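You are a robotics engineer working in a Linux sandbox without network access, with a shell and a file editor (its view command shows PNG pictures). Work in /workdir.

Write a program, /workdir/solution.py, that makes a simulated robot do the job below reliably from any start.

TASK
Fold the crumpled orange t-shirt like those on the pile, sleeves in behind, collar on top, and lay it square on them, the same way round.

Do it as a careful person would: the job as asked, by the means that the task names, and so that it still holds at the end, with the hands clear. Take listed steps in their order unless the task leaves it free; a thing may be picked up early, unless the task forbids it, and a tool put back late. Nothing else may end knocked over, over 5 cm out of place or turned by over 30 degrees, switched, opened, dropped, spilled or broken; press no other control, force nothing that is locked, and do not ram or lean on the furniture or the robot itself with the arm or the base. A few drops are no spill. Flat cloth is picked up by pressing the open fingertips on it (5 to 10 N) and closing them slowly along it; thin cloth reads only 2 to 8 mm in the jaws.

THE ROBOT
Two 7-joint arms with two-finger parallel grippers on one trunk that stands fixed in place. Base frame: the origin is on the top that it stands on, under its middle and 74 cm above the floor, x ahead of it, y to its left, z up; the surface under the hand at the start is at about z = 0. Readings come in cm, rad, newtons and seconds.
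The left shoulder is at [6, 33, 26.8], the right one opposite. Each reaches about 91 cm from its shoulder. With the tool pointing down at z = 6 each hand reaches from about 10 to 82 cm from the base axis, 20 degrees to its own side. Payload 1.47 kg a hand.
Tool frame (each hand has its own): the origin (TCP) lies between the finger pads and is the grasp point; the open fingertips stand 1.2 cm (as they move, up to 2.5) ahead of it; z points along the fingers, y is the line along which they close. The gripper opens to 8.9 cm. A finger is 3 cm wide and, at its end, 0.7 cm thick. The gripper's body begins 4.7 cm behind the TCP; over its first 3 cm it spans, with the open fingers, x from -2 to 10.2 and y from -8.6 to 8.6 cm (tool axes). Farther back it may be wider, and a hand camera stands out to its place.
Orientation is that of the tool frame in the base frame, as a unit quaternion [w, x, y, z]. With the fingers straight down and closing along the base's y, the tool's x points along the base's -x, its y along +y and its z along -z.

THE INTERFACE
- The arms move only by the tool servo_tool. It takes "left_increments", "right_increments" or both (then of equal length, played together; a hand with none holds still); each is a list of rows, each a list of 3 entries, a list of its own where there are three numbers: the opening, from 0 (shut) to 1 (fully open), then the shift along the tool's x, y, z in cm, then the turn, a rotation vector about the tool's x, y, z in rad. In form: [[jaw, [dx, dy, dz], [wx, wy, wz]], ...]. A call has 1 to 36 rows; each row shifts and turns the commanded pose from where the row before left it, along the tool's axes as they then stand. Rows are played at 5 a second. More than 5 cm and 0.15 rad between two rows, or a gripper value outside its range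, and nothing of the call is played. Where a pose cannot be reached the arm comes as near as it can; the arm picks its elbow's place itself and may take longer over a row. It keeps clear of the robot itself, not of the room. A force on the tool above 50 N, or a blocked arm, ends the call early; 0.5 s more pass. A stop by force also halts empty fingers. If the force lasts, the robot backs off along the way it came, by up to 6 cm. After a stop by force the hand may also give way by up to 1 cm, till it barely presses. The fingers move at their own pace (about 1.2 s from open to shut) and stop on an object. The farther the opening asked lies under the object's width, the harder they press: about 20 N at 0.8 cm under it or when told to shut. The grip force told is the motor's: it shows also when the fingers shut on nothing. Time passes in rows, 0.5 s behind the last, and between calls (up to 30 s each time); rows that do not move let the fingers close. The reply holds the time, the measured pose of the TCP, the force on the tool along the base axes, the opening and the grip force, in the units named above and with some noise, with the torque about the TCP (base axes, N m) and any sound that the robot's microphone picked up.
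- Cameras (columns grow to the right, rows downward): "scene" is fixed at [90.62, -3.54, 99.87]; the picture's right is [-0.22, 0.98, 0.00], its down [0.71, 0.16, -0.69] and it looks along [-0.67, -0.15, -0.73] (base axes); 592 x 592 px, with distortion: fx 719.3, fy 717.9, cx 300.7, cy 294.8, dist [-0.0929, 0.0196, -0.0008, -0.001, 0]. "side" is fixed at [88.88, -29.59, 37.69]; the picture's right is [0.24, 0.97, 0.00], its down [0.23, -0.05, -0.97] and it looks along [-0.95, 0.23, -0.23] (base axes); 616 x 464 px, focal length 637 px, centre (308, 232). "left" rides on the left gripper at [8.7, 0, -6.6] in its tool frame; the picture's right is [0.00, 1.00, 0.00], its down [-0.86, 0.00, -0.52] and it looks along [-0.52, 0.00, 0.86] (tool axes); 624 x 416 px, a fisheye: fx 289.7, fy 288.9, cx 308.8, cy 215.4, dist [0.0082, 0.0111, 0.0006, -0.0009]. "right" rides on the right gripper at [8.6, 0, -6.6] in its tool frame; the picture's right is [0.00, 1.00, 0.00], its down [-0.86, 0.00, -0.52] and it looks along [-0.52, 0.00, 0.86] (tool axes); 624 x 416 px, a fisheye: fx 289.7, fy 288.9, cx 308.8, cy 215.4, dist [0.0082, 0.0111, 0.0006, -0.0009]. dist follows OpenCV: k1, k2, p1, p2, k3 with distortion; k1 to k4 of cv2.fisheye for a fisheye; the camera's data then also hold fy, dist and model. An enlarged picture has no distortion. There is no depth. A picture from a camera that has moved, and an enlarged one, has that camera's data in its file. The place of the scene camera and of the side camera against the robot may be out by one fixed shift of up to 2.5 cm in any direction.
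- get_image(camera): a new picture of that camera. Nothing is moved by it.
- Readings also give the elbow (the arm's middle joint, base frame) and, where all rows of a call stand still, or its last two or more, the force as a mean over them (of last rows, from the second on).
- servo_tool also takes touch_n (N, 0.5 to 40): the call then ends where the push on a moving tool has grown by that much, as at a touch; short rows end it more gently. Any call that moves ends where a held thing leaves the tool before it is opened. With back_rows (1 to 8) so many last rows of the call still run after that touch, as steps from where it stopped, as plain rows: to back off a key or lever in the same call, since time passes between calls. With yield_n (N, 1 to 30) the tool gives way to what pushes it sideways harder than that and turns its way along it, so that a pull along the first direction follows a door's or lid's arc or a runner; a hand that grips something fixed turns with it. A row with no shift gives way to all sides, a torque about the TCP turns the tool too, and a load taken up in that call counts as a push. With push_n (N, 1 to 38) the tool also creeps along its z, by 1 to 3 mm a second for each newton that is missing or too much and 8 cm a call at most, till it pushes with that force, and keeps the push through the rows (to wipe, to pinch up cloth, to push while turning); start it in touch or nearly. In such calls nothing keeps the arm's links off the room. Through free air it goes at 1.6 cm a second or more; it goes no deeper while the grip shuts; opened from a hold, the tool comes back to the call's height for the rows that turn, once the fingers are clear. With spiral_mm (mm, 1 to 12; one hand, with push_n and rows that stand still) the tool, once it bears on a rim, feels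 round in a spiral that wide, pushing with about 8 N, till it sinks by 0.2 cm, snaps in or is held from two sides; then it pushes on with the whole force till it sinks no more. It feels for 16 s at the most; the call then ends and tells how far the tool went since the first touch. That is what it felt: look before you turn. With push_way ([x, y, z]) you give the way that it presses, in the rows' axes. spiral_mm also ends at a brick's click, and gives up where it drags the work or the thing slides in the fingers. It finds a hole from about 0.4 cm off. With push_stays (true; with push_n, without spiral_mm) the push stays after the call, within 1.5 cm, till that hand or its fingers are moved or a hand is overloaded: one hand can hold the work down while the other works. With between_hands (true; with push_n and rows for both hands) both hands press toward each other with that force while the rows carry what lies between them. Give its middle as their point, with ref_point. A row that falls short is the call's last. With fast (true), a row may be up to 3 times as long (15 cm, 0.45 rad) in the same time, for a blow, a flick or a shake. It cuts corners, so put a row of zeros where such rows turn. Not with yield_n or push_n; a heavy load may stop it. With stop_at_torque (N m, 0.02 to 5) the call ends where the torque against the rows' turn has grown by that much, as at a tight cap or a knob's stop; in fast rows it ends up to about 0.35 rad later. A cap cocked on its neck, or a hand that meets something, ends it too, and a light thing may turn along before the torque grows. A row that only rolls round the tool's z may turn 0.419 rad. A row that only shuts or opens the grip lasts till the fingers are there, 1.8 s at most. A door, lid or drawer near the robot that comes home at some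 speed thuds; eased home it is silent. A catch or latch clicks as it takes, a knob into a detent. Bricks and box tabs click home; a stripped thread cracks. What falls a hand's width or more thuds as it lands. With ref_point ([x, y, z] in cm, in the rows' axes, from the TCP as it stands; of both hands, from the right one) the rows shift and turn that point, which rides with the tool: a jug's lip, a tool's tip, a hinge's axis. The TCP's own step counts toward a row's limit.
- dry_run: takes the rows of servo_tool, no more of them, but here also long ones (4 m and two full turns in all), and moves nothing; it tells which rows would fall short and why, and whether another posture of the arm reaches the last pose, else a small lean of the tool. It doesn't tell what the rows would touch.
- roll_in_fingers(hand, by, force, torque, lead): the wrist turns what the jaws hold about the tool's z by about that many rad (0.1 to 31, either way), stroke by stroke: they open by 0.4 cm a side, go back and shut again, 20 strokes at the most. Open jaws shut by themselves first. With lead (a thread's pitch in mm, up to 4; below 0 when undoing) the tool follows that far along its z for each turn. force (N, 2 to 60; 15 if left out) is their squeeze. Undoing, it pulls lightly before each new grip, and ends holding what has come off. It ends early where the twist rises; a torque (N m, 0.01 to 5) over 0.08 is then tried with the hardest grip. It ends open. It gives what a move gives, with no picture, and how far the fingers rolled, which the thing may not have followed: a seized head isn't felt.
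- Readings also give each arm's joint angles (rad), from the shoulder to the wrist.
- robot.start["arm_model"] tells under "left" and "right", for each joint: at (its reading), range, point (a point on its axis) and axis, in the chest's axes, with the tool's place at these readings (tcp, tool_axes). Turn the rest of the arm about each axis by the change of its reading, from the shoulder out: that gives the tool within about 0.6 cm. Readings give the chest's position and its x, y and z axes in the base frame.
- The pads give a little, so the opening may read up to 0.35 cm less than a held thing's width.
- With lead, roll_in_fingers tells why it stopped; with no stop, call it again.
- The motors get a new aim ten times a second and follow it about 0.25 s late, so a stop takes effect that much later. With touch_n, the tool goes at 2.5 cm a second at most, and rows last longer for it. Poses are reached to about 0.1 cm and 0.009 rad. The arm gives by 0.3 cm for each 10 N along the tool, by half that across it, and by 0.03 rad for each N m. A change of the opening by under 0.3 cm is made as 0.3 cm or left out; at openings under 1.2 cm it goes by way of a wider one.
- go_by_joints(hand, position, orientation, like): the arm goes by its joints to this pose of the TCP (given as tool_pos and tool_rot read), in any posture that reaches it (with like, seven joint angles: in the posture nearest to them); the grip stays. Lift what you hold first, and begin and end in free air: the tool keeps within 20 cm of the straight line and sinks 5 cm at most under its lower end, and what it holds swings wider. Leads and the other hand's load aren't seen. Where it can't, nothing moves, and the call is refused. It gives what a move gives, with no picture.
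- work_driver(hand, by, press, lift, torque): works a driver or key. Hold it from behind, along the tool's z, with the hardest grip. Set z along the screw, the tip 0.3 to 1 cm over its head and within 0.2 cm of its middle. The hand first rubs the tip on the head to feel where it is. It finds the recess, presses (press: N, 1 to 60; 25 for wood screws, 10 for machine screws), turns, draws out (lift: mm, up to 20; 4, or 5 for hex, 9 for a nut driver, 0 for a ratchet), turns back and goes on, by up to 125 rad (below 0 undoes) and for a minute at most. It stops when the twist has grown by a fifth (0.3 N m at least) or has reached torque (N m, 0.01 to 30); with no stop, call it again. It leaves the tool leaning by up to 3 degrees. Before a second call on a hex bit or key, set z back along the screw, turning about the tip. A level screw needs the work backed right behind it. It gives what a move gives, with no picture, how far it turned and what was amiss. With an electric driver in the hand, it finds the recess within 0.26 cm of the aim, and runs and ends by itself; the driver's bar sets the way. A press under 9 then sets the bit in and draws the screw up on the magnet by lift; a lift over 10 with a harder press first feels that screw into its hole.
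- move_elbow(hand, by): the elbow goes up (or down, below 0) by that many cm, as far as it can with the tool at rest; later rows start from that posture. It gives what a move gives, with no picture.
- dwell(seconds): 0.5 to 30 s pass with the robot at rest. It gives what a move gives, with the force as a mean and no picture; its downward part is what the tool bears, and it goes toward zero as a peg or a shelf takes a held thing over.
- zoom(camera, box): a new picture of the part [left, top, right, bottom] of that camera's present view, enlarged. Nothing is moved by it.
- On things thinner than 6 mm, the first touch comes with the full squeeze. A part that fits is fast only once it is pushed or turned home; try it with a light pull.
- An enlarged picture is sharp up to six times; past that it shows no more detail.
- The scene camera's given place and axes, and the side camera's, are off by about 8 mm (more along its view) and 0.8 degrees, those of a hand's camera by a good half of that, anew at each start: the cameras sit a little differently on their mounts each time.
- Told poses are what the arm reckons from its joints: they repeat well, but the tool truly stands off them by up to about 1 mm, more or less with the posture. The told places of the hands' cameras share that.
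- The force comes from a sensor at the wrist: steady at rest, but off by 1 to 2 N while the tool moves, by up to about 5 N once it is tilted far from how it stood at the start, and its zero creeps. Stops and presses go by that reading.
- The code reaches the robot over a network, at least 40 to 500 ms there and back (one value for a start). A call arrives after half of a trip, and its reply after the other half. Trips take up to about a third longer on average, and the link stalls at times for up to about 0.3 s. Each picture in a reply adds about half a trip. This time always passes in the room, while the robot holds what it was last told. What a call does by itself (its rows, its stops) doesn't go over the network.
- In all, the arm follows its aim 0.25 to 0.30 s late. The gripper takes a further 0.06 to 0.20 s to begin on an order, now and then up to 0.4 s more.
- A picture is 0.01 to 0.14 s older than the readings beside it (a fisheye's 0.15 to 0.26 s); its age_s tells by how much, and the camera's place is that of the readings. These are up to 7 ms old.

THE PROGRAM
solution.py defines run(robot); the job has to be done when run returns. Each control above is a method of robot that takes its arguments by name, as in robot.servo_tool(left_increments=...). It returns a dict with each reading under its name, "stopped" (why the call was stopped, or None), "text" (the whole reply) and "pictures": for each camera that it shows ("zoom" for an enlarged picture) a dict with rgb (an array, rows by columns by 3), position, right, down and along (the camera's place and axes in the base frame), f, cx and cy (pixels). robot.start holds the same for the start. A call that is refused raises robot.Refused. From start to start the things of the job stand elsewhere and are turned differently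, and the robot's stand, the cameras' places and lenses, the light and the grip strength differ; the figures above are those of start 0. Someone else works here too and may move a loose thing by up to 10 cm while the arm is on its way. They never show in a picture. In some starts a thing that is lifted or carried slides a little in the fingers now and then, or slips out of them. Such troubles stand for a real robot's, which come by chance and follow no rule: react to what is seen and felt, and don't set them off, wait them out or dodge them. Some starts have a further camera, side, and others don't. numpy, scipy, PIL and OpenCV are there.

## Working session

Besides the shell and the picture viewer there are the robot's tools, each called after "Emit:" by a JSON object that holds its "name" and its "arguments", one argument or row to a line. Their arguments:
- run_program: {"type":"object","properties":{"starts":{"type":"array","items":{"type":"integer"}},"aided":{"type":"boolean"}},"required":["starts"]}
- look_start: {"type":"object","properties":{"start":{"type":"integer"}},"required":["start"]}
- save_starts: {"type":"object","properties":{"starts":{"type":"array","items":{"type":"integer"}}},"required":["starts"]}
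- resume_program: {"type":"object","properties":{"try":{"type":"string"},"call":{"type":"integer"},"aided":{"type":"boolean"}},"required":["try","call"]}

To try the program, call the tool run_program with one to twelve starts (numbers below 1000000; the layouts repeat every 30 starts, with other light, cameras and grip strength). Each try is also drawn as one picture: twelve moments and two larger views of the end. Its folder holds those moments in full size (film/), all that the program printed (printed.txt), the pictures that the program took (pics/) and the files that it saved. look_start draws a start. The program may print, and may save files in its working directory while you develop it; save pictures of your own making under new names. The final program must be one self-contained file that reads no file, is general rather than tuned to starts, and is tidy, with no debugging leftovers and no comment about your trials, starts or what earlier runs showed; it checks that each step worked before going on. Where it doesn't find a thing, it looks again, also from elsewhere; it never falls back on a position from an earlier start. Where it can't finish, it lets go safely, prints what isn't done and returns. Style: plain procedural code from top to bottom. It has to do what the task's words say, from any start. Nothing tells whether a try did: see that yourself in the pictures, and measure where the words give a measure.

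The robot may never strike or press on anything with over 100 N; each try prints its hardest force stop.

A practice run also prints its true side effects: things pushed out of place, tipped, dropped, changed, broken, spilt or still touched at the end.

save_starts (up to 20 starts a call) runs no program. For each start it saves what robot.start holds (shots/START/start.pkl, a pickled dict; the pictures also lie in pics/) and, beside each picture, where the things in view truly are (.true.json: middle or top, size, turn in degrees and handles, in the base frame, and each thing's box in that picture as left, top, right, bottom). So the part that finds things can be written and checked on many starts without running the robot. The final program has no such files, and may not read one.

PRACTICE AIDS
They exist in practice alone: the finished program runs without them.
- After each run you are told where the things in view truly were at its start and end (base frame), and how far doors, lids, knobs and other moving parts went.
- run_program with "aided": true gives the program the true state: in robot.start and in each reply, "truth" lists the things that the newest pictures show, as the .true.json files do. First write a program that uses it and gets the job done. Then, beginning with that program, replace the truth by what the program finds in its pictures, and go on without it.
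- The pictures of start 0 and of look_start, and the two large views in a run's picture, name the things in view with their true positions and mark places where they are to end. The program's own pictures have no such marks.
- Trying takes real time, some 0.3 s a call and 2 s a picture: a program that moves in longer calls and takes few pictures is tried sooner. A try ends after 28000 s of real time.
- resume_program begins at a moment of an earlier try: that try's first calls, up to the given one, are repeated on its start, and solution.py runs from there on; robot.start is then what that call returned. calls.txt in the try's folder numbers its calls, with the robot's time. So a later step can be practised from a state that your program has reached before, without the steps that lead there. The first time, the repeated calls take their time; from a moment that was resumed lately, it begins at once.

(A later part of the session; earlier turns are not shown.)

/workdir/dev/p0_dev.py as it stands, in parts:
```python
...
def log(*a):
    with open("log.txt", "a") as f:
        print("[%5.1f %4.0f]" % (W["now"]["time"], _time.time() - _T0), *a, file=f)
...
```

Emit:
{"name": "run_program", "arguments": {
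  "starts": [40,42,48,50,51,52,53,54,55,56,57,58]
}}

```text
start 40: the program ran to its end; ended at 376 s after 177 calls; force stops 0; side effects: none; picture: runs/044_start40/film.png
truly, at the start (base frame, cm): orange t-shirt middle [21.0, -15.6, 2.6], its own corners (two of the hem, then the upper outer ends) [[26.2, -12.7, 0.6], [24.1, -17.6, 0.2], [19.7, -12.3, 0.1], [22.5, -30.1, 0.7]], the middle of its top edge [17.3, -19.8, 0.2], 20% lying open
truly, at the end (base frame, cm): orange t-shirt middle [30.9, 31.9, 5.7], its own corners (two of the hem, then the upper outer ends) [[20.5, 28.1, 4.8], [21.9, 39.2, 5.3], [27.5, 30.9, 7.3], [27.7, 30.9, 5.4]], the middle of its top edge [18.5, 31.8, 4.0], 27% lying open
The shirt lies folded on the pile.

start 42: the program ran to its end; ended at 879 s after 381 calls; force stops 0; side effects: none; picture: runs/044_start42/film.png
truly, at the start (base frame, cm): orange t-shirt middle [16.4, -13.2, 2.6], its own corners (two of the hem, then the upper outer ends) [[11.2, -16.2, 0.6], [13.2, -11.3, 0.2], [17.8, -16.4, 0.1], [14.3, 1.2, 0.7]], the middle of its top edge [19.8, -8.9, 0.2], 20% lying open
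truly, at the end (base frame, cm): orange t-shirt middle [3.7, -58.8, 5.8], its own corners (two of the hem, then the upper outer ends) [[11.9, -56.0, 5.3], [13.8, -63.1, 5.2], [2.8, -66.8, 3.6], [6.1, -57.2, 5.4]], the middle of its top edge [15.6, -60.4, 3.9], 26% lying open
The shirt lies folded on the pile.

start 48: the program ran to its end; ended at 797 s after 352 calls; force stops 0; side effects: none; picture: runs/044_start48/film.png
truly, at the start (base frame, cm): orange t-shirt middle [23.7, -17.7, 2.6], its own corners (two of the hem, then the upper outer ends) [[17.7, -17.5, 0.6], [22.1, -14.4, 0.2], [23.2, -21.2, 0.1], [29.7, -4.4, 0.7]], the middle of its top edge [28.9, -15.9, 0.2], 20% lying open; folded orange t-shirt middle [14.3, -57.1, 3.1], turned -89.0 degrees; folded orange t-shirt middle [14.0, -56.7, 1.0], turned -91.0 degrees
truly, at the end (base frame, cm): orange t-shirt middle [40.6, 0.9, 0.9], its own corners (two of the hem, then the upper outer ends) [[57.8, 12.5, 1.0], [56.2, -5.3, 2.4], [31.8, -4.8, 1.0], [29.4, 19.2, 2.7]], the middle of its top edge [18.9, -0.2, 0.2], 60% lying open
Not done: the shirt is not folded and on the pile.

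start 50: the program ran to its end; ended at 862 s after 367 calls; force stops 0; side effects: none; picture: runs/044_start50/film.png
truly, at the start (base frame, cm): orange t-shirt middle [24.1, -18.0, 2.6], its own corners (two of the hem, then the upper outer ends) [[18.5, -20.0, 0.6], [21.4, -15.5, 0.2], [24.9, -21.4, 0.1], [24.7, -3.4, 0.7]], the middle of its top edge [28.3, -14.4, 0.2], 20% lying open; folded orange t-shirt middle [14.3, -57.1, 3.1], turned -89.0 degrees; folded orange t-shirt middle [14.0, -56.7, 1.0], turned -91.0 degrees
truly, at the end (base frame, cm): orange t-shirt middle [15.4, -57.9, 5.9], its own corners (two of the hem, then the upper outer ends) [[24.0, -46.9, 4.2], [23.5, -60.5, 5.0], [17.7, -61.6, 6.4], [20.0, -51.7, 6.7]], the middle of its top edge [27.5, -59.2, 3.8], 26% lying open
Not done: the shirt lies on the pile, but not neatly.

start 51: the program ran to its end; ended at 282 s after 137 calls; force stops 0; side effects: none; picture: runs/044_start51/film.png
truly, at the start (base frame, cm): orange t-shirt middle [25.0, -6.5, 2.6], its own corners (two of the hem, then the upper outer ends) [[29.9, -3.2, 0.6], [28.3, -8.3, 0.2], [23.4, -3.4, 0.1], [28.0, -20.8, 0.7]], the middle of its top edge [21.8, -11.1, 0.2], 20% lying open; folded orange t-shirt middle [30.7, 32.1, 3.1], turned 91.0 degrees; folded orange t-shirt middle [31.0, 31.7, 1.0], turned 89.0 degrees
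truly, at the end (base frame, cm): orange t-shirt middle [30.7, 32.0, 6.1], its own corners (two of the hem, then the upper outer ends) [[20.1, 26.4, 6.0], [23.7, 36.9, 5.1], [24.2, 33.9, 8.1], [27.2, 26.7, 5.7]], the middle of its top edge [19.1, 31.3, 4.2], 26% lying open
The shirt lies folded on the pile.

start 52: the program ran to its end; ended at 861 s after 353 calls; force stops 0; side effects: none; picture: runs/044_start52/film.png
truly, at the start (base frame, cm): orange t-shirt middle [21.3, -9.4, 2.6], its own corners (two of the hem, then the upper outer ends) [[15.5, -10.9, 0.6], [18.7, -6.6, 0.2], [21.8, -12.8, 0.1], [23.1, 5.1, 0.7]], the middle of its top edge [25.7, -6.1, 0.2], 20% lying open; folded orange t-shirt middle [9.3, -52.1, 3.1], turned -89.0 degrees; folded orange t-shirt middle [9.0, -51.7, 1.0], turned -91.0 degrees
truly, at the end (base frame, cm): orange t-shirt middle [32.1, -1.5, 0.7], its own corners (two of the hem, then the upper outer ends) [[51.9, -18.6, 0.2], [52.8, 12.6, 0.5], [23.9, 24.6, 0.5], [21.9, -21.5, 1.3]], the middle of its top edge [32.9, -0.7, 0.7], 65% lying open
Not done: the shirt is not folded and on the pile.

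start 53: the program ran to its end; ended at 303 s after 148 calls; force stops 0; side effects: none; picture: runs/044_start53/film.png
truly, at the start (base frame, cm): orange t-shirt middle [22.4, -3.4, 2.6], its own corners (two of the hem, then the upper outer ends) [[27.9, -1.0, 0.6], [25.4, -5.7, 0.2], [21.4, -0.1, 0.1], [22.9, -18.0, 0.7]], the middle of its top edge [18.5, -7.4, 0.2], 20% lying open
truly, at the end (base frame, cm): orange t-shirt middle [31.2, 32.5, 5.7], its own corners (two of the hem, then the upper outer ends) [[21.4, 27.7, 5.2], [20.3, 37.5, 5.0], [32.0, 33.3, 5.4], [29.8, 32.3, 5.4]], the middle of its top edge [18.8, 31.2, 4.0], 28% lying open
The shirt lies folded on the pile.

start 54: the program ran to its end; ended at 279 s after 137 calls; force stops 0; side effects: none; picture: runs/044_start54/film.png
truly, at the start (base frame, cm): orange t-shirt middle [18.2, 1.4, 2.6], its own corners (two of the hem, then the upper outer ends) [[24.1, 2.1, 0.6], [20.3, -1.7, 0.2], [18.2, 4.9, 0.1], [14.2, -12.7, 0.7]], the middle of its top edge [13.3, -1.2, 0.2], 21% lying open; folded orange t-shirt middle [30.7, 42.1, 3.1], turned 91.0 degrees; folded orange t-shirt middle [31.0, 41.7, 1.0], turned 89.0 degrees
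truly, at the end (base frame, cm): orange t-shirt middle [31.6, 42.0, 5.8], its own corners (two of the hem, then the upper outer ends) [[22.1, 38.8, 5.2], [21.2, 47.8, 5.3], [33.1, 41.2, 4.6], [26.0, 43.7, 5.8]], the middle of its top edge [19.6, 42.9, 5.1], 27% lying open
The shirt lies folded on the pile.

start 55: the program ran to its end; ended at 538 s after 227 calls; force stops 0; side effects: none; picture: runs/044_start55/film.png
truly, at the start (base frame, cm): orange t-shirt middle [23.9, -14.0, 2.6], its own corners (two of the hem, then the upper outer ends) [[18.9, -17.3, 0.6], [20.6, -12.2, 0.2], [25.5, -17.1, 0.1], [21.0, 0.3, 0.7]], the middle of its top edge [27.1, -9.5, 0.2], 20% lying open; folded orange t-shirt middle [14.2, -57.1, 3.1], turned -89.0 degrees; folded orange t-shirt middle [13.9, -56.7, 1.0], turned -91.0 degrees
truly, at the end (base frame, cm): orange t-shirt middle [17.6, -61.0, 4.9], its own corners (two of the hem, then the upper outer ends) [[3.1, -52.2, 4.5], [12.0, -56.1, 5.5], [22.0, -63.8, 4.8], [30.0, -48.1, 1.3]], the middle of its top edge [18.5, -64.9, 4.3], 28% lying open
Not done: the shirt lies on the pile, but not neatly.

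start 56: the program ran to its end; ended at 390 s after 161 calls; force stops 0; side effects: none; picture: runs/044_start56/film.png
truly, at the start (base frame, cm): orange t-shirt middle [18.9, -1.3, 2.6], its own corners (two of the hem, then the upper outer ends) [[24.2, 1.3, 0.6], [22.0, -3.5, 0.2], [17.7, 2.0, 0.1], [19.9, -15.9, 0.7]], the middle of its top edge [15.1, -5.4, 0.2], 20% lying open; folded orange t-shirt middle [30.7, 42.1, 3.1], turned 91.0 degrees; folded orange t-shirt middle [31.0, 41.7, 1.0], turned 89.0 degrees
truly, at the end (base frame, cm): orange t-shirt middle [29.1, 41.5, 5.8], its own corners (two of the hem, then the upper outer ends) [[18.8, 35.6, 4.5], [21.1, 48.8, 4.4], [28.6, 41.6, 6.2], [27.2, 38.3, 5.2]], the middle of its top edge [18.2, 41.4, 4.1], 25% lying open
The shirt lies folded on the pile.

start 57: the program ran to its end; ended at 526 s after 229 calls; force stops 0; side effects: none; picture: runs/044_start57/film.png
truly, at the start (base frame, cm): orange t-shirt middle [30.7, -9.5, 2.6], its own corners (two of the hem, then the upper outer ends) [[35.8, -6.4, 0.6], [33.9, -11.4, 0.2], [29.3, -6.3, 0.1], [33.0, -23.9, 0.7]], the middle of its top edge [27.3, -13.9, 0.2], 20% lying open; folded orange t-shirt middle [30.7, 32.1, 3.1], turned 91.0 degrees; folded orange t-shirt middle [31.0, 31.7, 1.0], turned 89.0 degrees
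truly, at the end (base frame, cm): orange t-shirt middle [31.8, 32.1, 5.8], its own corners (two of the hem, then the upper outer ends) [[21.8, 29.2, 6.6], [21.5, 37.9, 5.0], [28.2, 27.7, 5.5], [31.0, 29.5, 5.2]], the middle of its top edge [20.1, 34.2, 5.6], 26% lying open
The shirt lies folded on the pile.

start 58: the program ran to its end; ended at 289 s after 133 calls; force stops 0; side effects: none; picture: runs/044_start58/film.png
truly, at the start (base frame, cm): orange t-shirt middle [24.9, -15.8, 2.6], its own corners (two of the hem, then the upper outer ends) [[29.7, -12.4, 0.6], [28.2, -17.5, 0.2], [23.2, -12.8, 0.1], [28.2, -30.0, 0.7]], the middle of its top edge [21.8, -20.5, 0.2], 20% lying open; folded orange t-shirt middle [30.7, 32.1, 3.1], turned 91.0 degrees; folded orange t-shirt middle [31.0, 31.7, 1.0], turned 89.0 degrees
truly, at the end (base frame, cm): orange t-shirt middle [32.4, 31.9, 6.2], its own corners (two of the hem, then the upper outer ends) [[24.4, 30.9, 4.4], [23.5, 33.7, 4.6], [29.5, 29.2, 7.8], [30.9, 27.9, 6.4]], the middle of its top edge [22.6, 31.8, 4.7], 23% lying open
The shirt lies folded on the pile.
```

```bash
cd /workdir; for s in 40 42 48 50 51 52 53 54 55 56 57 58; do echo "== $s: $(grep -E 'LOOK|OP ' runs/044_start$s/log.txt | sed -E 's/.*LOOK [0-9]+ ([a-z_]+) area ([0-9]+) print ([0-9]+).*/[\1 \2,\3]/; s/.*OP ([a-z_]+).*/\1/' | tr '\n' ' ')"; grep -E "square\?|neat\?|packet\?" runs/044_start$s/log.txt | cut -c1-110; done; python3 dev/piles.py 044
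```

```text
== 40: [open 341,9] draw_out [open 421,0] draw_out [open 497,25] corners [open 760,33] corners [open 1172,0] hem [open 1455,0] corners [open 894,0] corners [open 905,0] hem [open 1518,0] [one_side 1203,0] [both_sides 858,0] [halved 444,0] [on_pile 0,0] 
[319.8 3108]   packet? out 0.5
[370.8 3431]   square? growth 1.0 0.8 fill 0.89 out 0.8
[370.8 3431]   neat? edges [1.  0.8] mark [ 1.7 -0.6] rise 3.3 turn 4
== 42: [open 345,18] draw_out [open 584,0] corners [open 560,0] corners [open 734,0] corners [open 728,19] corners [open 880,0] hem [open 1536,0] [one_side 1203,0] [both_sides 803,0] [halved 383,0] [open 382,0] draw_out [open 420,0] draw_out [open 795,0] corners [open 936,0] corners [open 1091,0] hem turn [open 667,0] hem [open 1477,0] [one_side 1413,0] hem [open 1396,0] [one_side 1099,0] [both_sides 760,0] [halved 435,0] [on_pile 0,0] 
[281.8 2639]   packet? out 0.6
[730.0 5456]   packet? out 0.4
[828.7 6119]   square? growth 0.2 -1.5 fill 0.90 out 0.8
[828.7 6119]   neat? edges [ 1.  -0.4] mark [ 1.4 -1.5] rise 4.2 turn 5
[870.0 6300]   square? growth -0.1 -0.7 fill 0.90 out 0.5
== 48: [open 348,18] draw_out [open 513,0] corners [open 1347,39] hem turn [open 661,0] hem [open 1567,0] [one_side 1191,0] [both_sides 845,0] [halved 421,0] [on_pile 0,0] draw_out [on_pile 291,0] draw_out [open 545,0] corners [open 1074,110] corners [open 1191,0] hem [open 1472,0] [one_side 1094,0] [both_sides 787,0] [halved 474,0] draw_out [open 444,0] draw_out [open 605,0] corners [open 1276,8] hem turn [open 694,0] hem [open 1386,0] hem [open 1427,0] 
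[215.6 2049]   packet? out 0.6
[326.9 2617]   square? growth -0.6 3.1 fill 0.83 out 1.6
[370.4 2807]   square? growth -0.9 2.9 fill 0.85 out 1.8
[403.4 3268]   packet? out 2.0
[588.5 4789]   packet? out 1.0
== 50: [open 354,17] draw_out [open 581,0] corners [open 859,104] corners [open 1307,0] hem [open 1609,0] [one_side 1232,0] [both_sides 857,0] [halved 395,0] [on_pile 0,0] draw_out [on_pile 243,0] draw_out [open 445,0] corners [open 722,0] corners [open 981,100] corners [open 983,0] hem turn [open 689,0] hem [open 1490,0] [one_side 1124,0] [both_sides 796,0] [halved 411,0] [on_pile 0,0] 
[226.2 1871]   packet? out 0.2
[350.9 2570]   square? growth 0.7 1.9 fill 0.83 out 1.4
[392.1 2797]   square? growth 0.8 1.6 fill 0.85 out 1.2
[430.6 3329]   packet? out 6.7
[707.9 5498]   packet? out 0.5
[818.1 6168]   square? growth 0.0 0.7 fill 0.84 out 2.3
[858.1 6316]   square? growth 0.3 0.4 fill 0.84 out 2.1
== 51: [open 341,11] draw_out [open 501,0] draw_out [open 626,0] corners [open 906,0] hem turn [open 710,0] hem [open 1548,0] [one_side 1217,0] [both_sides 849,0] [halved 427,0] [on_pile 0,0] 
[221.1 2233]   packet? out 0.3
[279.5 2671]   square? growth -0.0 -1.5 fill 0.93 out 0.4
[279.5 2671]   neat? edges [ 0.3 -0.6] mark [ 2.5 -1. ] rise 4.4 turn 2
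== 52: [open 339,17] draw_out [open 603,0] draw_out [open 554,0] corners [open 1119,0] hem [open 1656,114] hem turn [open 723,0] hem [open 1453,0] [one_side 1066,0] [both_sides 798,0] [halved 416,0] [on_pile 0,0] draw_out [on_pile 254,0] draw_out [open 522,0] corners [open 720,0] corners [open 1281,105] corners [open 778,0] corners [open 1047,0] corners [open 1209,100] draw_out [open 521,0] corners [open 718,0] corners [open 981,98] hem [open 1431,0] corners [open 1115,0] corners 
[293.1 2461]   packet? out 0.5
[404.5 3099]   square? growth -0.0 1.9 fill 0.86 out 1.8
[449.6 3287]   square? growth 0.1 1.7 fill 0.86 out 1.3
[487.4 3719]   packet? out 2.7
== 53: [open 349,11] draw_out [open 542,0] draw_out [open 664,0] corners [open 634,0] corners [open 659,0] corners [open 876,0] hem [open 1491,0] [one_side 1165,0] [both_sides 870,0] [halved 455,0] [on_pile 0,0] 
[245.8 2406]   packet? out 0.2
[300.5 2785]   square? growth 0.9 0.8 fill 0.89 out 0.6
[300.5 2785]   neat? edges [1.1 0.9] mark [1.2 0. ] rise 3.4 turn 2
== 54: [open 351,12] draw_out [open 629,0] draw_out [open 849,0] corners [open 815,0] corners [open 939,0] hem [open 1498,0] [one_side 1204,0] [both_sides 871,0] [halved 428,0] [on_pile 0,0] 
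[221.6 2031]   packet? out 1.0
[276.6 2529]   square? growth 0.0 1.5 fill 0.90 out 0.8
[276.6 2529]   neat? edges [0. 1.] mark [ 0.7 -0.1] rise 3.5 turn 4
== 55: [open 346,16] draw_out [open 351,0] draw_out [open 645,0] corners [open 597,0] corners [open 728,0] corners [open 690,0] corners [open 1132,108] corners [open 1212,0] hem [open 1559,0] [one_side 1236,0] [both_sides 823,0] [halved 816,0] [halved 423,0] [on_pile 0,0] 
[332.2 3118]   packet? out 1.8
[382.5 3313]   packet? out 0.6
== 56: [open 351,9] draw_out [open 487,0] draw_out [open 661,0] corners [open 534,0] corners [open 762,13] corners [open 889,0] hem turn [open 704,0] hem [open 1631,0] [one_side 1236,0] [both_sides 834,0] [halved 399,0] [on_pile 0,0] 
[326.0 3115]   packet? out 0.8
[386.5 3759]   square? growth 1.2 -0.4 fill 0.88 out 0.8
[386.5 3759]   neat? edges [ 1.9 -0.2] mark [ 4.  -0.3] rise 3.4 turn 0
== 57: [open 342,11] draw_out [open 352,10] draw_out [open 502,0] draw_out [open 673,0] corners [open 520,0] corners [open 1228,107] corners [open 441,0] corners [open 599,0] corners [open 450,0] draw_out [open 467,0] corners [open 734,77] corners [open 858,21] hem turn [open 793,0] hem [open 1673,0] [one_side 1237,0] [both_sides 910,0] [halved 441,0] [on_pile 0,0] 
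[469.6 4565]   packet? out 0.4
[523.7 4849]   square? growth 0.0 0.5 fill 0.94 out 0.2
[523.7 4849]   neat? edges [0.2 0.5] mark [ 1.3 -1.3] rise 3.1 turn 4
== 58: [open 332,8] draw_out [open 438,0] draw_out [open 746,31] corners [open 684,0] corners [open 898,0] hem [open 1503,0] [one_side 1129,0] [both_sides 781,0] [halved 387,0] [on_pile 0,0] 
[225.5 2229]   packet? out 0.6
[286.5 2703]   square? growth -0.4 -1.4 fill 0.91 out 0.7
[286.5 2703]   neat? edges [ 0.6 -0.5] mark [ 0.5 -0.4] rise 3.8 turn 2
```

View /workdir/dev/a.png

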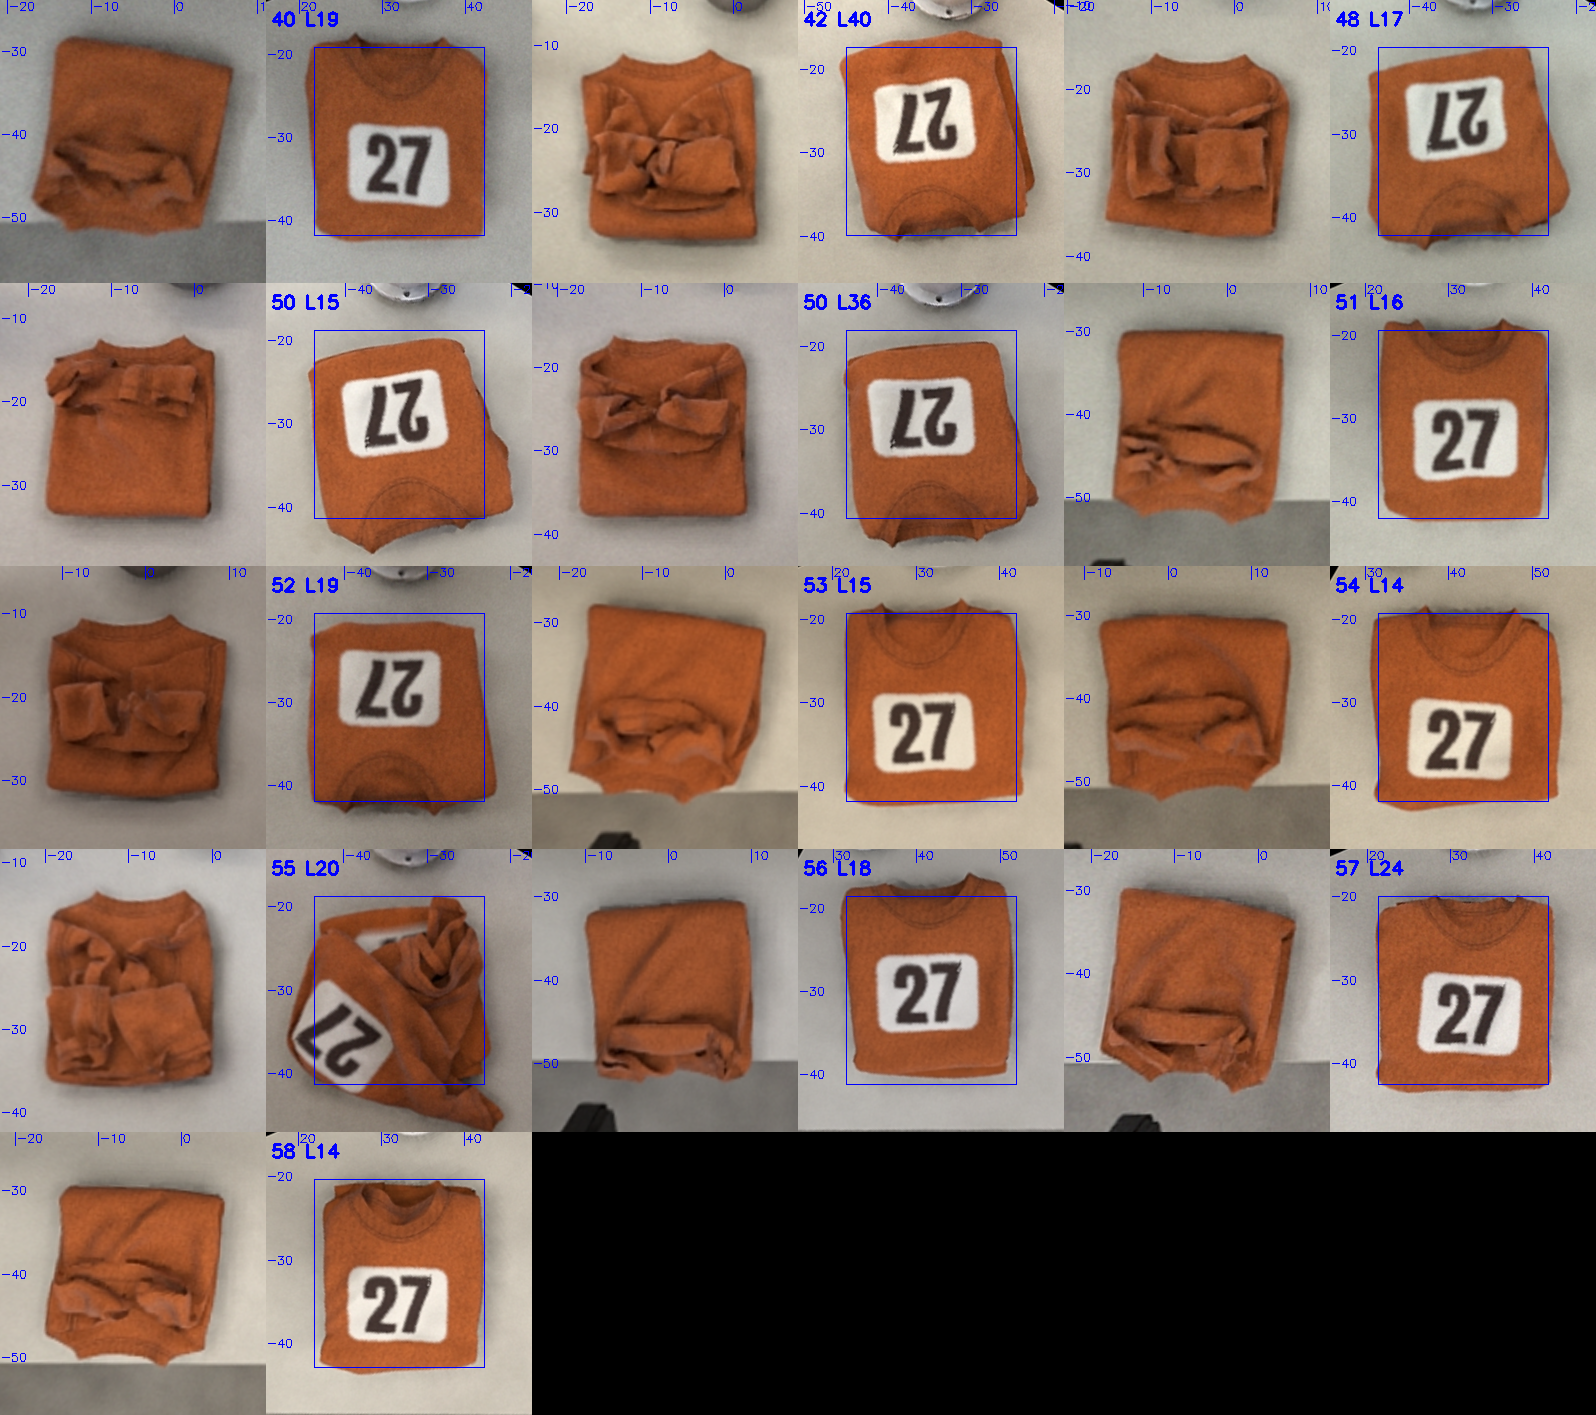

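```bash
cd /workdir && cat > dev/pl.py <<'E'
import sys,re,glob
for a in sys.argv[1:]:
    run,s=a.split(':'); L=open('/workdir/runs/%s_start%s/log.txt'%(run,s)).read().split('\n')
    for i,l in enumerate(L):
        if '  free ' in l:
            print('==',a)
            for k in range(i-1,0,-1):
                if '] pile {' in L[k]: print(L[k][14:200]); break
            for k in range(i-1,0,-1):
                if 'LOOK' in L[k]: print(L[k][14:200]); break
            for m in L[i:]:
                if ' back ' in m: break
                m=re.sub(r' q\[[^\]]*\]','',m); m=re.sub(r'^\[[^\]]*\] +','',m)
                if m.startswith(('place','plan rel')): continue
                print('  ',m[:190])
E
python3 dev/pl.py 044:48 044:50 044:52 044:55 044:42 044:53
```

```text
== 044:48
ile {'middle': [30.89, -33.3], 'along': [0.99, 0.14], 'width': 21.06, 'length': 23.44, 'fill': 0.91, 'top': 3.41, 'mark': [26.9, -33.13], 'juts': 0.53}
OOK 13 halved area 421 print 0 call 98 {'middle': [26.28, -4.21], 'along': [-1.0, 0.03], 'width': 21.45, 'length': 22.15, 'fill': 0.89} None
   free 19.1 of 21.9 turn 10.571393013000488
   plan ['left', 'right'] room -2.0 cost 12.9 it4 bend 27.4 Lreach 2.0@8 Rjoints 1.6@12 Rself -0.3@4 = -2.0@2 tilts [7, 5]
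   plan ['left', 'right'] room 0.7 cost 8.5 it7 bend 17.6 Rself 1.0@2 = 0.7@12 tilts [10, 13]
   plan ['left', 'right'] room 0.8 cost 11.9 it4 bend 34.7 Ljoints 1.9@2 Rjoints 1.1@2 = 0.8@2 tilts [12, 14]
   l [36.9, 2.7, 10.8, 108.1, -2.0, 12.3] g3.39 F[-0.6, 0.1, 0.2] r [35.3, -12.2, 10.8, 67.3, -3.8, -15.1] g3.39 F[0.6, -0.4, -1.2]
   l [36.8, 2.8, 2.1, 107.7, -2.9, 10.1] g3.39 F[-0.6, 0.1, 0.7] r [35.3, -12.5, 2.2, 68.2, -5.0, -12.5] g3.39 F[0.0, -0.5, -0.5]
   l [36.9, 2.5, 1.1, 107.7, -2.8, 10.2] g3.45 F[-1.4, 0.6, 4.3] r [35.4, -12.3, 1.0, 68.2, -4.7, -12.5] g3.45 F[-1.0, -1.9, 6.4]
   l [35.9, 2.1, 1.0, 107.7, 8.3, 13.9] g0.72 F[-1.9, -0.7, 6.0] r [34.6, -11.7, 1.0, 68.3, 6.2, -17.5] g0.60 F[1.0, -1.0, 4.9]
   plan carry 1.6 it7 bend 2.1 = 1.6@8
   l [17.6, 3.2, 28.3, 88.0, -8.6, 25.3] g0.63 F[-0.9, -0.4, -0.9] r [16.8, -11.4, 28.3, 87.5, -11.7, -10.2] g0.51 F[0.1, -0.3, -1.1]
   plan carry 2.4 it1 bend 0.1 
   l [41.4, -24.6, 26.5, 97.9, -12.0, 15.7] g0.63 F[-0.4, -0.1, 0.4] r [43.6, -38.9, 26.5, 98.3, -10.5, -20.2] g0.51 F[0.2, -0.5, -1.5]
   plan carry 2.3 it0 bend 0.0 
   l [21.5, -27.6, 7.5, 98.5, -32.2, 39.8] g0.60 F[-1.0, -1.6, 0.4] r [23.5, -42.0, 7.4, 98.8, -33.6, -44.1] g0.48 F[0.9, -1.3, -1.7]
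   l [21.5, -27.6, 6.5, 98.5, -32.1, 39.9] g0.60 F[-1.4, -0.7, 2.0] r [23.6, -42.0, 6.4, 98.8, -33.4, -44.1] g0.48 F[0.8, -0.8, -1.3]
   !! stopped in row 4 (left hand): the force on the tool changed by as much as was asked; the commanded pose now lies on the row's line, as far along as th
   l [24.5, -28.0, 15.5, 98.3, -23.3, 48.7] g3.99 F[-1.9, 0.0, -0.8] r [22.2, -42.2, 15.4, 98.2, -34.6, -69.5] g3.99 F[1.2, -2.2, -2.0]
== 044:50
ile {'middle': [30.09, -33.26], 'along': [0.98, 0.18], 'width': 20.97, 'length': 23.4, 'fill': 0.91, 'top': 3.97, 'mark': [26.1, -33.23], 'juts': 0.58}
OOK 11 halved area 395 print 0 call 94 {'middle': [22.75, -7.12], 'along': [-1.0, 0.0], 'width': 20.0, 'length': 21.75, 'fill': 0.91} None
   free 18.4 of 21.2 turn 10.12467098236084
   plan ['left', 'right'] room 1.4 cost 6.0 it7 bend 27.7 = 1.4@12 tilts [10, 25]
   plan ['left', 'right'] room 0.9 cost 8.9 it7 bend 24.8 Rself 1.7@2 = 0.9@12 tilts [6, 23]
   plan ['left', 'right'] room 0.9 cost 10.5 it8 bend 23.8 = 0.9@12 tilts [10, 10]
   l [32.4, -0.1, 10.9, 89.8, -2.4, 8.6] g3.44 F[-0.3, 0.4, -0.1] r [32.3, -14.2, 10.8, 90.1, 1.2, -28.3] g3.39 F[0.0, 0.0, 0.0]
   l [32.3, -0.1, 2.0, 89.8, 0.2, 10.7] g3.44 F[0.1, 0.1, -0.3] r [32.1, -14.4, 2.5, 90.2, 0.0, -25.2] g3.39 F[0.3, -0.2, -0.1]
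   l [32.3, -0.4, 1.0, 89.8, 0.3, 10.5] g3.44 F[-0.7, 1.2, 6.2] r [32.2, -13.8, 1.3, 90.2, 0.0, -25.2] g3.44 F[-0.4, -1.5, 5.7]
   l [31.5, -0.5, 1.0, 89.9, 11.9, 10.6] g0.73 F[1.3, 0.8, 7.3] r [31.1, -13.8, 1.3, 89.7, 11.9, -25.7] g0.73 F[0.6, -0.1, 4.8]
   plan carry 2.4 it4 bend 0.5 
   l [13.7, -0.0, 28.1, 90.0, -14.1, 29.7] g0.45 F[-0.1, -0.2, -0.6] r [13.8, -14.3, 28.2, 90.0, 4.7, -2.6] g0.64 F[0.2, 0.3, -0.5]
   plan carry 2.4 it0 bend 0.0 
   l [40.2, -24.4, 26.3, 100.2, -12.9, 16.0] g0.39 F[-0.3, 0.1, -0.6] r [42.7, -38.3, 26.3, 100.3, -6.5, -20.6] g0.64 F[0.2, 0.3, -0.5]
   plan carry 2.4 it0 bend 0.0 
   l [20.7, -27.7, 8.0, 100.2, -39.6, 41.5] g0.39 F[0.5, -0.4, 0.4] r [23.3, -41.7, 8.0, 100.1, -31.8, -42.9] g0.59 F[0.8, 0.4, 0.4]
   l [20.8, -27.8, 6.2, 100.0, -39.5, 41.6] g0.36 F[-0.1, -0.4, 1.7] r [23.3, -41.7, 6.1, 100.0, -31.9, -42.9] g0.59 F[0.0, 0.1, 1.3]
   !! stopped in row 5 (left hand): the force on the tool changed by as much as was asked; the commanded pose now lies on the row's line, as far along as th
   l [19.7, -28.8, 15.2, 100.1, -14.7, 62.4] g3.95 F[-0.1, 0.5, 0.0] r [21.3, -42.9, 15.0, 100.4, -29.4, -65.0] g4.00 F[0.3, -0.4, 0.3]
== 044:50
ile {'middle': [29.39, -33.33], 'along': [0.99, 0.15], 'width': 21.05, 'length': 23.44, 'fill': 0.9, 'top': 3.76, 'mark': [25.39, -33.2], 'juts': 0.51}
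OOK 32 halved area 411 print 0 call 291 {'middle': [26.88, -6.88], 'along': [-1.0, 0.0], 'width': 20.5, 'length': 21.5, 'fill': 0.93} None
   free 18.4 of 21.2 turn 8.880659103393555
   plan ['left', 'right'] room 2.4 cost 3.5 it8 bend 23.2  tilts [19, 15]
   plan ['left', 'right'] room 2.1 cost 6.1 it8 bend 22.3 = 2.1@12 tilts [9, 20]
   l [36.5, 0.6, 10.8, 90.2, -0.5, 23.3] g3.36 F[0.1, 0.3, -0.1] r [36.7, -13.9, 10.8, 90.2, 5.1, -15.4] g3.44 F[0.2, 0.0, -0.3]
   l [36.6, 0.5, 2.3, 89.7, 0.4, 19.4] g3.36 F[-0.1, 0.1, 0.2] r [36.6, -14.2, 2.2, 89.9, 0.2, -14.9] g3.44 F[-0.2, 0.1, 0.5]
   l [36.6, 0.1, 1.2, 89.7, 0.4, 19.4] g3.36 F[-0.1, 1.5, 4.8] r [36.7, -13.8, 1.1, 89.9, 0.1, -14.9] g3.47 F[-0.2, -1.1, 6.1]
   l [35.7, 0.1, 1.1, 89.9, 12.1, 19.7] g0.59 F[0.9, 0.9, 4.8] r [35.7, -13.7, 1.1, 89.8, 11.6, -14.9] g0.67 F[1.1, -0.2, 7.5]
   plan carry 2.5 it0 bend 0.0 
   l [18.1, 0.6, 28.1, 89.9, -12.7, 23.1] g0.45 F[0.0, -0.5, -0.5] r [18.1, -14.3, 27.9, 89.8, 7.1, -5.2] g0.59 F[-0.1, 1.3, -0.7]
   plan carry 2.6 it0 bend 0.0 
   l [39.6, -24.5, 26.2, 98.7, -12.4, 14.9] g0.39 F[-0.1, -0.6, -0.6] r [41.9, -38.8, 26.1, 99.2, -8.0, -19.5] g0.59 F[0.4, 0.9, -0.9]
   plan carry 2.6 it0 bend 0.0 
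   l [20.2, -27.5, 7.7, 99.0, -27.2, 39.8] g0.39 F[0.4, -1.8, -0.3] r [22.5, -41.9, 7.7, 99.0, -39.4, -54.7] g0.56 F[0.6, 1.9, 0.1]
   l [20.2, -27.6, 6.0, 98.9, -27.1, 39.7] g0.39 F[0.4, -1.5, 1.2] r [22.6, -41.8, 5.9, 99.0, -39.4, -54.7] g0.56 F[0.2, 1.8, 1.2]
   !! stopped in row 5 (left hand): the force on the tool changed by as much as was asked; the commanded pose now lies on the row's line, as far along as th
   l [19.6, -27.1, 15.1, 99.2, -20.4, 55.4] g4.00 F[-0.3, -0.1, -0.3] r [20.4, -43.2, 14.8, 99.1, -39.9, -64.1] g3.95 F[0.3, 0.0, 0.4]
== 044:52
ile {'middle': [30.62, -33.16], 'along': [1.0, 0.03], 'width': 21.11, 'length': 23.26, 'fill': 0.9, 'top': 3.11, 'mark': [26.61, -32.75], 'juts': 0.68}
OOK 15 halved area 416 print 0 call 122 {'middle': [21.25, -1.25], 'along': [-1.0, 0.0], 'width': 21.25, 'length': 21.75, 'fill': 0.9} None
   free 18.7 of 21.5 turn 1.9091525077819824
   plan ['left', 'right'] room 2.4 cost 2.9 it5 bend 16.8  tilts [9, 23]
   l [30.5, 5.9, 10.7, 90.0, 1.2, 8.8] g3.44 F[-0.2, -0.2, -0.1] r [30.4, -9.2, 10.7, 89.3, -1.8, -23.8] g3.37 F[-0.5, -0.3, 0.0]
   l [30.6, 5.8, 2.1, 90.0, 0.2, 9.5] g3.44 F[0.1, 0.5, 0.3] r [30.4, -9.1, 2.5, 90.2, 0.2, -23.5] g3.37 F[-0.4, -0.3, 0.3]
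   l [30.7, 5.6, 0.9, 89.9, 0.3, 9.5] g3.48 F[-0.7, 1.0, 5.2] r [30.3, -8.6, 1.4, 90.1, 0.1, -23.4] g3.37 F[-0.2, -1.2, 3.2]
   l [29.7, 5.5, 1.0, 89.6, 11.7, 9.6] g0.70 F[0.4, -0.6, 7.0] r [29.3, -8.6, 1.3, 90.2, 12.1, -23.4] g0.81 F[0.4, -0.6, 3.8]
   plan carry 2.4 it0 bend 0.0 
   l [12.4, 5.8, 27.6, 90.3, -8.1, 20.4] g0.67 F[-0.1, -0.9, -0.3] r [12.5, -9.1, 27.7, 90.0, -1.1, -12.6] g0.70 F[-0.2, 0.8, -0.3]
   plan carry 2.4 it0 bend 0.0 
   l [41.8, -25.6, 25.7, 91.6, -10.2, 16.5] g0.67 F[-0.1, -0.6, -1.0] r [42.3, -40.2, 25.9, 91.7, -9.3, -17.6] g0.70 F[-0.5, 0.6, -0.5]
   plan carry 2.4 it0 bend 0.0 
   l [22.0, -26.3, 7.0, 92.2, -38.3, 35.5] g0.63 F[0.2, -1.6, 0.3] r [22.6, -41.1, 7.0, 91.9, -32.2, -39.8] g0.67 F[-0.2, 1.6, 0.0]
   l [22.0, -26.4, 6.1, 92.2, -38.3, 35.5] g0.63 F[-0.4, -1.4, 1.5] r [22.6, -41.2, 6.1, 91.9, -32.2, -39.8] g0.67 F[-0.6, 1.2, 0.7]
   !! stopped in row 4 (left hand): the force on the tool changed by as much as was asked; the commanded pose now lies on the row's line, as far along as th
   l [21.5, -27.0, 15.1, 91.9, -19.1, 58.1] g3.96 F[-0.7, -0.4, 0.6] r [20.8, -42.1, 15.0, 91.8, -30.8, -75.5] g4.00 F[-0.8, 0.1, -0.5]
== 044:55
ile {'middle': [30.05, -33.08], 'along': [0.99, 0.15], 'width': 20.89, 'length': 23.34, 'fill': 0.9, 'top': 3.14, 'mark': [26.07, -32.87], 'juts': 0.49}
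OOK 16 halved area 423 print 0 call 152 {'middle': [25.33, -9.2], 'along': [1.0, 0.02], 'width': 20.32, 'length': 23.15, 'fill': 0.9} None
   free 19.9 of 22.8 turn 8.530765533447266
   plan ['left', 'right'] room 0.7 cost 6.5 it7 bend 19.5 = 0.7@12 tilts [11, 21]
   plan ['left', 'right'] room 2.5 cost 5.2 it7 bend 22.7  tilts [7, 21]
   l [35.1, -1.6, 10.8, 109.8, -1.9, 7.9] g3.39 F[-0.6, 0.3, -0.1] r [35.9, -16.3, 10.8, 69.7, -8.9, -21.1] g3.39 F[0.3, -0.3, -0.4]
   l [35.4, -1.4, 2.1, 110.2, -2.8, 7.2] g3.39 F[-0.3, 0.3, 0.7] r [36.0, -16.2, 2.4, 70.5, -7.4, -20.1] g3.39 F[0.3, -0.1, 0.0]
   l [35.5, -1.5, 1.4, 110.0, -2.7, 7.2] g3.45 F[-0.8, 1.3, 5.5] r [36.2, -15.8, 1.4, 70.5, -7.3, -20.2] g3.39 F[0.2, -1.2, 4.4]
   l [34.5, -1.9, 1.2, 110.0, 8.7, 11.6] g0.23 F[0.3, 1.0, 4.2] r [35.3, -15.4, 1.2, 70.2, 3.6, -24.4] g0.43 F[1.4, 0.4, 2.5]
   plan carry 2.5 it0 bend 0.0 
   l [15.6, -1.7, 28.8, 90.3, -14.7, 27.1] g0.23 F[-0.9, 0.3, -0.7] r [15.8, -15.9, 28.9, 89.8, 9.5, -3.0] g0.35 F[0.7, 0.1, -0.9]
   plan carry 2.5 it0 bend 0.0 
   l [40.9, -24.3, 27.2, 98.3, -12.5, 16.7] g0.23 F[-0.9, 0.5, -0.2] r [43.2, -38.0, 27.0, 98.8, -6.9, -20.6] g0.35 F[0.5, 0.1, -0.9]
   plan carry 2.5 it0 bend 0.0 
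   l [20.1, -27.1, 7.1, 98.4, -29.4, 40.7] g0.23 F[-1.2, 0.5, -0.3] r [22.4, -41.2, 7.1, 98.2, -30.6, -49.0] g0.35 F[1.3, 0.3, -0.8]
   l [20.1, -27.1, 5.9, 98.3, -29.2, 40.8] g0.23 F[-1.5, 0.4, 0.1] r [22.4, -41.2, 5.8, 98.3, -30.5, -48.8] g0.35 F[0.7, -0.3, 1.1]
   !! stopped in row 5 (right hand): the force on the tool changed by as much as was asked; the commanded pose now lies on the row's line, as far along as t
   l [21.1, -27.2, 14.7, 98.2, -22.5, 52.9] g4.03 F[-1.9, 0.6, -0.3] r [20.9, -43.2, 14.8, 98.7, -28.9, -62.7] g3.97 F[0.7, 0.1, -0.7]
== 044:42
ile {'middle': [28.7, -34.36], 'along': [0.98, 0.2], 'width': 21.72, 'length': 23.34, 'fill': 0.9, 'top': 3.36, 'mark': [24.6, -33.99], 'juts': 0.54}
OOK 13 halved area 383 print 0 call 120 {'middle': [16.62, -5.8], 'along': [1.0, 0.04], 'width': 19.89, 'length': 22.01, 'fill': 0.88} None
   free 18.8 of 21.6 turn 9.188836336135893
   plan ['left', 'right'] room -5.2 cost 18.4 it4 bend 20.9 Lmast 0.6@12 Rjoints 1.3@12 = -5.2@12 tilts [3, 0]
   plan ['left', 'right'] room -6.2 cost 20.9 it1 bend 4.0 = -6.2@12 tilts [0, 7]
   plan ['left', 'right'] room -6.5 cost 23.3 it1 bend 3.3 Lmast 1.2@12 Rself 2.2@12 = -6.5@12 tilts [6, 0]
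   plan slide 2.4 it1 bend 1.0  [ 29. -19.   0. 270.   0.  14.   1.]
   l [36.0, 15.0, 43.5, -0.1, 15.9, 0.1] g8.88 F[0.0, 0.2, 0.1] r [28.4, -19.2, 14.3, 269.8, 3.7, 16.5] g7.89 F[0.6, -0.1, 0.1]
   r [28.6, -19.3, 6.3, 269.8, 0.6, 13.7] g7.89 F[0.7, -0.2, -0.1]
   r [28.9, -19.3, -0.5, 270.3, -0.1, 13.7] g7.89 F[0.6, 0.0, 1.9]
   !! stopped in row 16 (right hand): the force on the tool changed by as much as was asked; the commanded pose now lies on the row's line, as far along as 
   r [28.7, -43.4, 0.1, 269.9, -0.1, 14.1] g7.89 F[0.5, -0.1, 0.1]
   r [28.6, -41.4, 13.1, 270.0, -0.4, 13.9] g7.89 F[0.5, -0.3, 0.1]
   pile look 5.0 it0 bend 0.0  [ 35. -62.  37. 270.  -0. -16.   1.]
   l [36.0, 15.0, 43.5, -0.1, 15.9, 0.1] g8.88 F[-0.1, 0.0, 0.0] r [34.7, -61.9, 37.0, 270.2, 0.0, -15.8] g8.88 F[1.1, 0.2, -0.8]
   l [36.0, 14.9, 43.5, -0.1, 15.9, 0.1] g8.88 F[-0.1, 0.2, 0.2] r [22.6, -61.9, 37.0, 269.6, -0.4, -15.8] g8.88 F[0.6, 0.4, -0.2]
   margins [ 7.5 10.8 15.4  9. ] [9.8 2.8] [9.5, 11.7, 0.9, 9.5, 11.8, 0.9]
   pile {'middle': [26.1, -53.66], 'along': [1.0, -0.09], 'width': 21.01, 'length': 23.47, 'fill': 0.9, 'top': 3.18, 'mark': [22.11, -52.55], 'juts': 0.59}
   plan slide 2.8 it1 bend 0.5  [ 42. -55.   0.   0.   9.  -0.   1.]
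   l [36.0, 15.0, 43.5, -0.0, 15.9, 0.1] g8.88 F[-0.3, 0.2, 0.2] r [42.0, -55.0, 14.4, 0.2, 8.6, -0.4] g7.89 F[0.4, 0.1, -0.1]
   r [41.9, -55.2, 6.3, -0.3, 9.3, -0.0] g7.89 F[1.0, -0.2, 0.0]
   r [42.1, -55.1, -0.5, 0.2, 9.3, 0.0] g7.89 F[0.9, 0.5, 0.9]
   !! stopped in row 16 (right hand): the force on the tool changed by as much as was asked; the commanded pose now lies on the row's line, as far along as 
   r [17.3, -55.2, -0.2, 0.2, 9.2, 0.0] g7.92 F[1.3, -0.1, 0.7]
   r [19.3, -55.2, 12.8, 0.2, 9.3, -0.1] g7.89 F[0.5, -0.1, -0.1]
   pile look 4.8 it0 bend 0.0  [ 10. -48.  37.   0.  16.   0.   1.]
   l [36.0, 15.0, 43.5, -0.0, 15.9, 0.1] g8.88 F[-0.1, 0.2, 0.1] r [9.9, -47.5, 37.0, -0.0, 15.9, 0.5] g8.88 F[0.4, 0.2, 0.0]
   l [36.0, 15.0, 43.5, -0.1, 15.9, 0.1] g8.88 F[-0.1, 0.1, -0.3] r [9.7, -59.7, 36.9, -0.6, 16.0, -0.5] g8.88 F[0.5, 0.5, -0.4]
   margins [ 7.3 10.7 15.3  8.9] [9.8 2.7] [9.5, 11.5, 0.9, 9.5, 11.8, 0.9]
   pile {'middle': [3.38, -55.88], 'along': [1.0, -0.0], 'width': 20.5, 'length': 23.0, 'fill': 0.92, 'top': 3.74, 'mark': [-0.61, -55.02], 'juts': 0.5}
== 044:42
ile {'middle': [28.66, -34.59], 'along': [0.98, 0.18], 'width': 21.73, 'length': 23.32, 'fill': 0.9, 'top': 3.48, 'mark': [24.58, -34.05], 'juts': 0.48}
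OOK 36 halved area 435 print 0 call 305 {'middle': [21.56, -7.95], 'along': [1.0, 0.05], 'width': 20.89, 'length': 22.95, 'fill': 0.91} None
   free 19.7 of 22.5 turn 7.439824581146212
   plan ['left', 'right'] room 2.6 cost 4.2 it7 bend 33.4  tilts [9, 26]
   plan ['left', 'right'] room -0.6 cost 12.4 it8 bend 30.6 Lmast 1.7@12 = -0.6@12 tilts [6, 19]
   l [31.6, 0.1, 10.8, 92.8, 2.6, 8.9] g3.45 F[-0.1, 0.2, 0.4] r [31.3, -14.3, 10.8, 92.8, -1.3, -26.5] g3.45 F[-0.1, 0.6, 0.3]
   l [31.7, 0.1, 2.1, 93.6, -0.5, 9.6] g3.45 F[0.1, 0.1, 0.8] r [31.3, -14.2, 2.5, 93.2, 1.7, -26.1] g3.45 F[0.6, 0.3, 0.3]
   l [31.8, -0.2, 1.0, 93.6, -0.6, 9.6] g3.45 F[-0.4, 1.1, 5.5] r [31.4, -13.6, 1.3, 93.2, 1.6, -26.0] g3.48 F[-0.1, -0.8, 5.4]
   l [30.7, -0.2, 1.0, 93.7, 11.0, 10.4] g0.84 F[1.0, 0.5, 4.9] r [30.3, -13.6, 1.2, 93.1, 13.6, -25.4] g0.69 F[-0.8, 1.4, 6.2]
   plan carry 2.4 it0 bend 0.0 
   l [12.1, -0.9, 29.0, 93.0, -12.2, 35.0] g0.75 F[0.4, -2.4, -0.7] r [12.7, -15.2, 28.9, 93.4, -8.4, -0.4] g0.63 F[0.1, 2.5, 0.2]
   plan carry 2.6 it0 bend 0.0 
   l [39.1, -25.4, 27.2, 100.5, -13.1, 16.1] g0.75 F[0.3, -1.2, -0.3] r [41.9, -39.4, 27.2, 100.4, -7.2, -20.3] g0.63 F[0.2, 1.5, -0.3]
   plan carry 2.6 it0 bend 0.0 
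   l [18.7, -29.4, 7.6, 100.5, -32.5, 51.5] g0.72 F[1.1, -3.5, 0.0] r [21.3, -42.9, 7.5, 101.1, -30.7, -49.4] g0.63 F[-0.2, 4.2, 0.1]
   l [18.7, -29.4, 6.6, 100.5, -32.6, 51.8] g0.72 F[0.6, -2.4, 1.5] r [21.3, -42.7, 6.3, 101.2, -30.6, -49.5] g0.63 F[0.2, 2.9, 0.6]
   !! stopped in row 4 (left hand): the force on the tool changed by as much as was asked; the commanded pose now lies on the row's line, as far along as th
   l [18.5, -29.3, 6.7, 100.7, -32.8, 51.7] g3.99 F[1.5, 2.0, -0.6] r [20.7, -43.0, 6.7, 101.3, -30.4, -49.5] g4.05 F[0.4, 0.6, -0.1]
   !! left hand out of reach, approached as far as the arm can: row 1 (row 1: the arm would meet the robot's body; short by 0.4 cm and 0.0 rad)
== 044:53
ile {'middle': [30.58, 32.06], 'along': [-1.0, -0.04], 'width': 20.92, 'length': 23.52, 'fill': 0.91, 'top': 3.78, 'mark': [34.52, 31.36], 'juts': 0.56}
OOK 13 halved area 455 print 0 call 118 {'middle': [40.18, -7.02], 'along': [-0.99, 0.12], 'width': 22.2, 'length': 23.01, 'fill': 0.89} None
   free 19.9 of 22.7 turn 10.084195613861084
   plan ['left', 'right'] room 2.3 cost 1.7 it4 bend 2.1  tilts [6, 0]
   l [31.3, 2.5, 10.8, 262.7, 4.0, 4.3] g3.40 F[-0.4, -0.4, 0.3] r [28.8, -13.3, 10.8, 82.2, 1.3, -2.4] g3.40 F[-0.3, 0.0, 0.3]
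   l [31.3, 2.5, 1.9, 262.3, 0.8, 6.5] g3.40 F[-0.2, -0.2, 0.8] r [29.0, -13.3, 1.8, 82.3, 0.2, -0.2] g3.40 F[-0.2, 0.0, 0.4]
   l [31.5, 2.4, 0.9, 262.4, 0.5, 6.7] g3.44 F[0.0, -0.1, 5.2] r [29.1, -13.4, 0.9, 82.2, -0.2, -0.2] g3.40 F[-0.4, 0.0, 4.8]
   l [32.6, 2.2, 0.8, 262.2, -11.2, 8.5] g0.76 F[-1.0, 0.1, 7.7] r [30.2, -13.4, 0.8, 82.6, -12.4, 1.6] g0.84 F[-1.5, -0.3, 10.0]
   plan carry 2.6 it1 bend 0.0 
   l [50.2, 0.1, 29.5, 262.6, 11.0, 12.7] g0.69 F[-0.6, -1.3, 0.2] r [48.2, -16.3, 29.2, 82.3, 8.0, -16.2] g0.69 F[-0.2, 0.9, 0.0]
   plan carry 3.0 it2 bend 2.5 
   l [18.3, 39.6, 27.6, 272.2, 28.2, 16.1] g0.69 F[-0.1, -1.6, -0.3] r [18.8, 23.6, 28.0, 92.4, 10.8, -14.8] g0.69 F[-0.5, 0.5, 0.0]
   plan carry 5.0 it0 bend 0.0 
   l [39.1, 40.5, 7.7, 272.7, 51.5, 17.6] g0.69 F[-0.1, -1.8, 0.2] r [39.8, 24.5, 7.8, 92.7, 32.7, -27.2] g0.69 F[-1.0, 0.5, 0.5]
   l [39.1, 40.5, 5.8, 272.7, 51.3, 17.6] g0.69 F[-0.7, -1.5, 1.3] r [39.8, 24.6, 5.9, 92.7, 32.8, -27.1] g0.69 F[-0.8, -0.4, 2.6]
   !! stopped in row 5 (right hand): the force on the tool changed by as much as was asked; the commanded pose now lies on the row's line, as far along as t
   l [41.6, 40.6, 14.8, 272.7, 51.3, 17.6] g3.96 F[-0.4, -0.7, 0.4] r [42.3, 24.6, 14.8, 92.8, 32.7, -27.6] g3.96 F[-0.5, -0.9, 0.7]
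```

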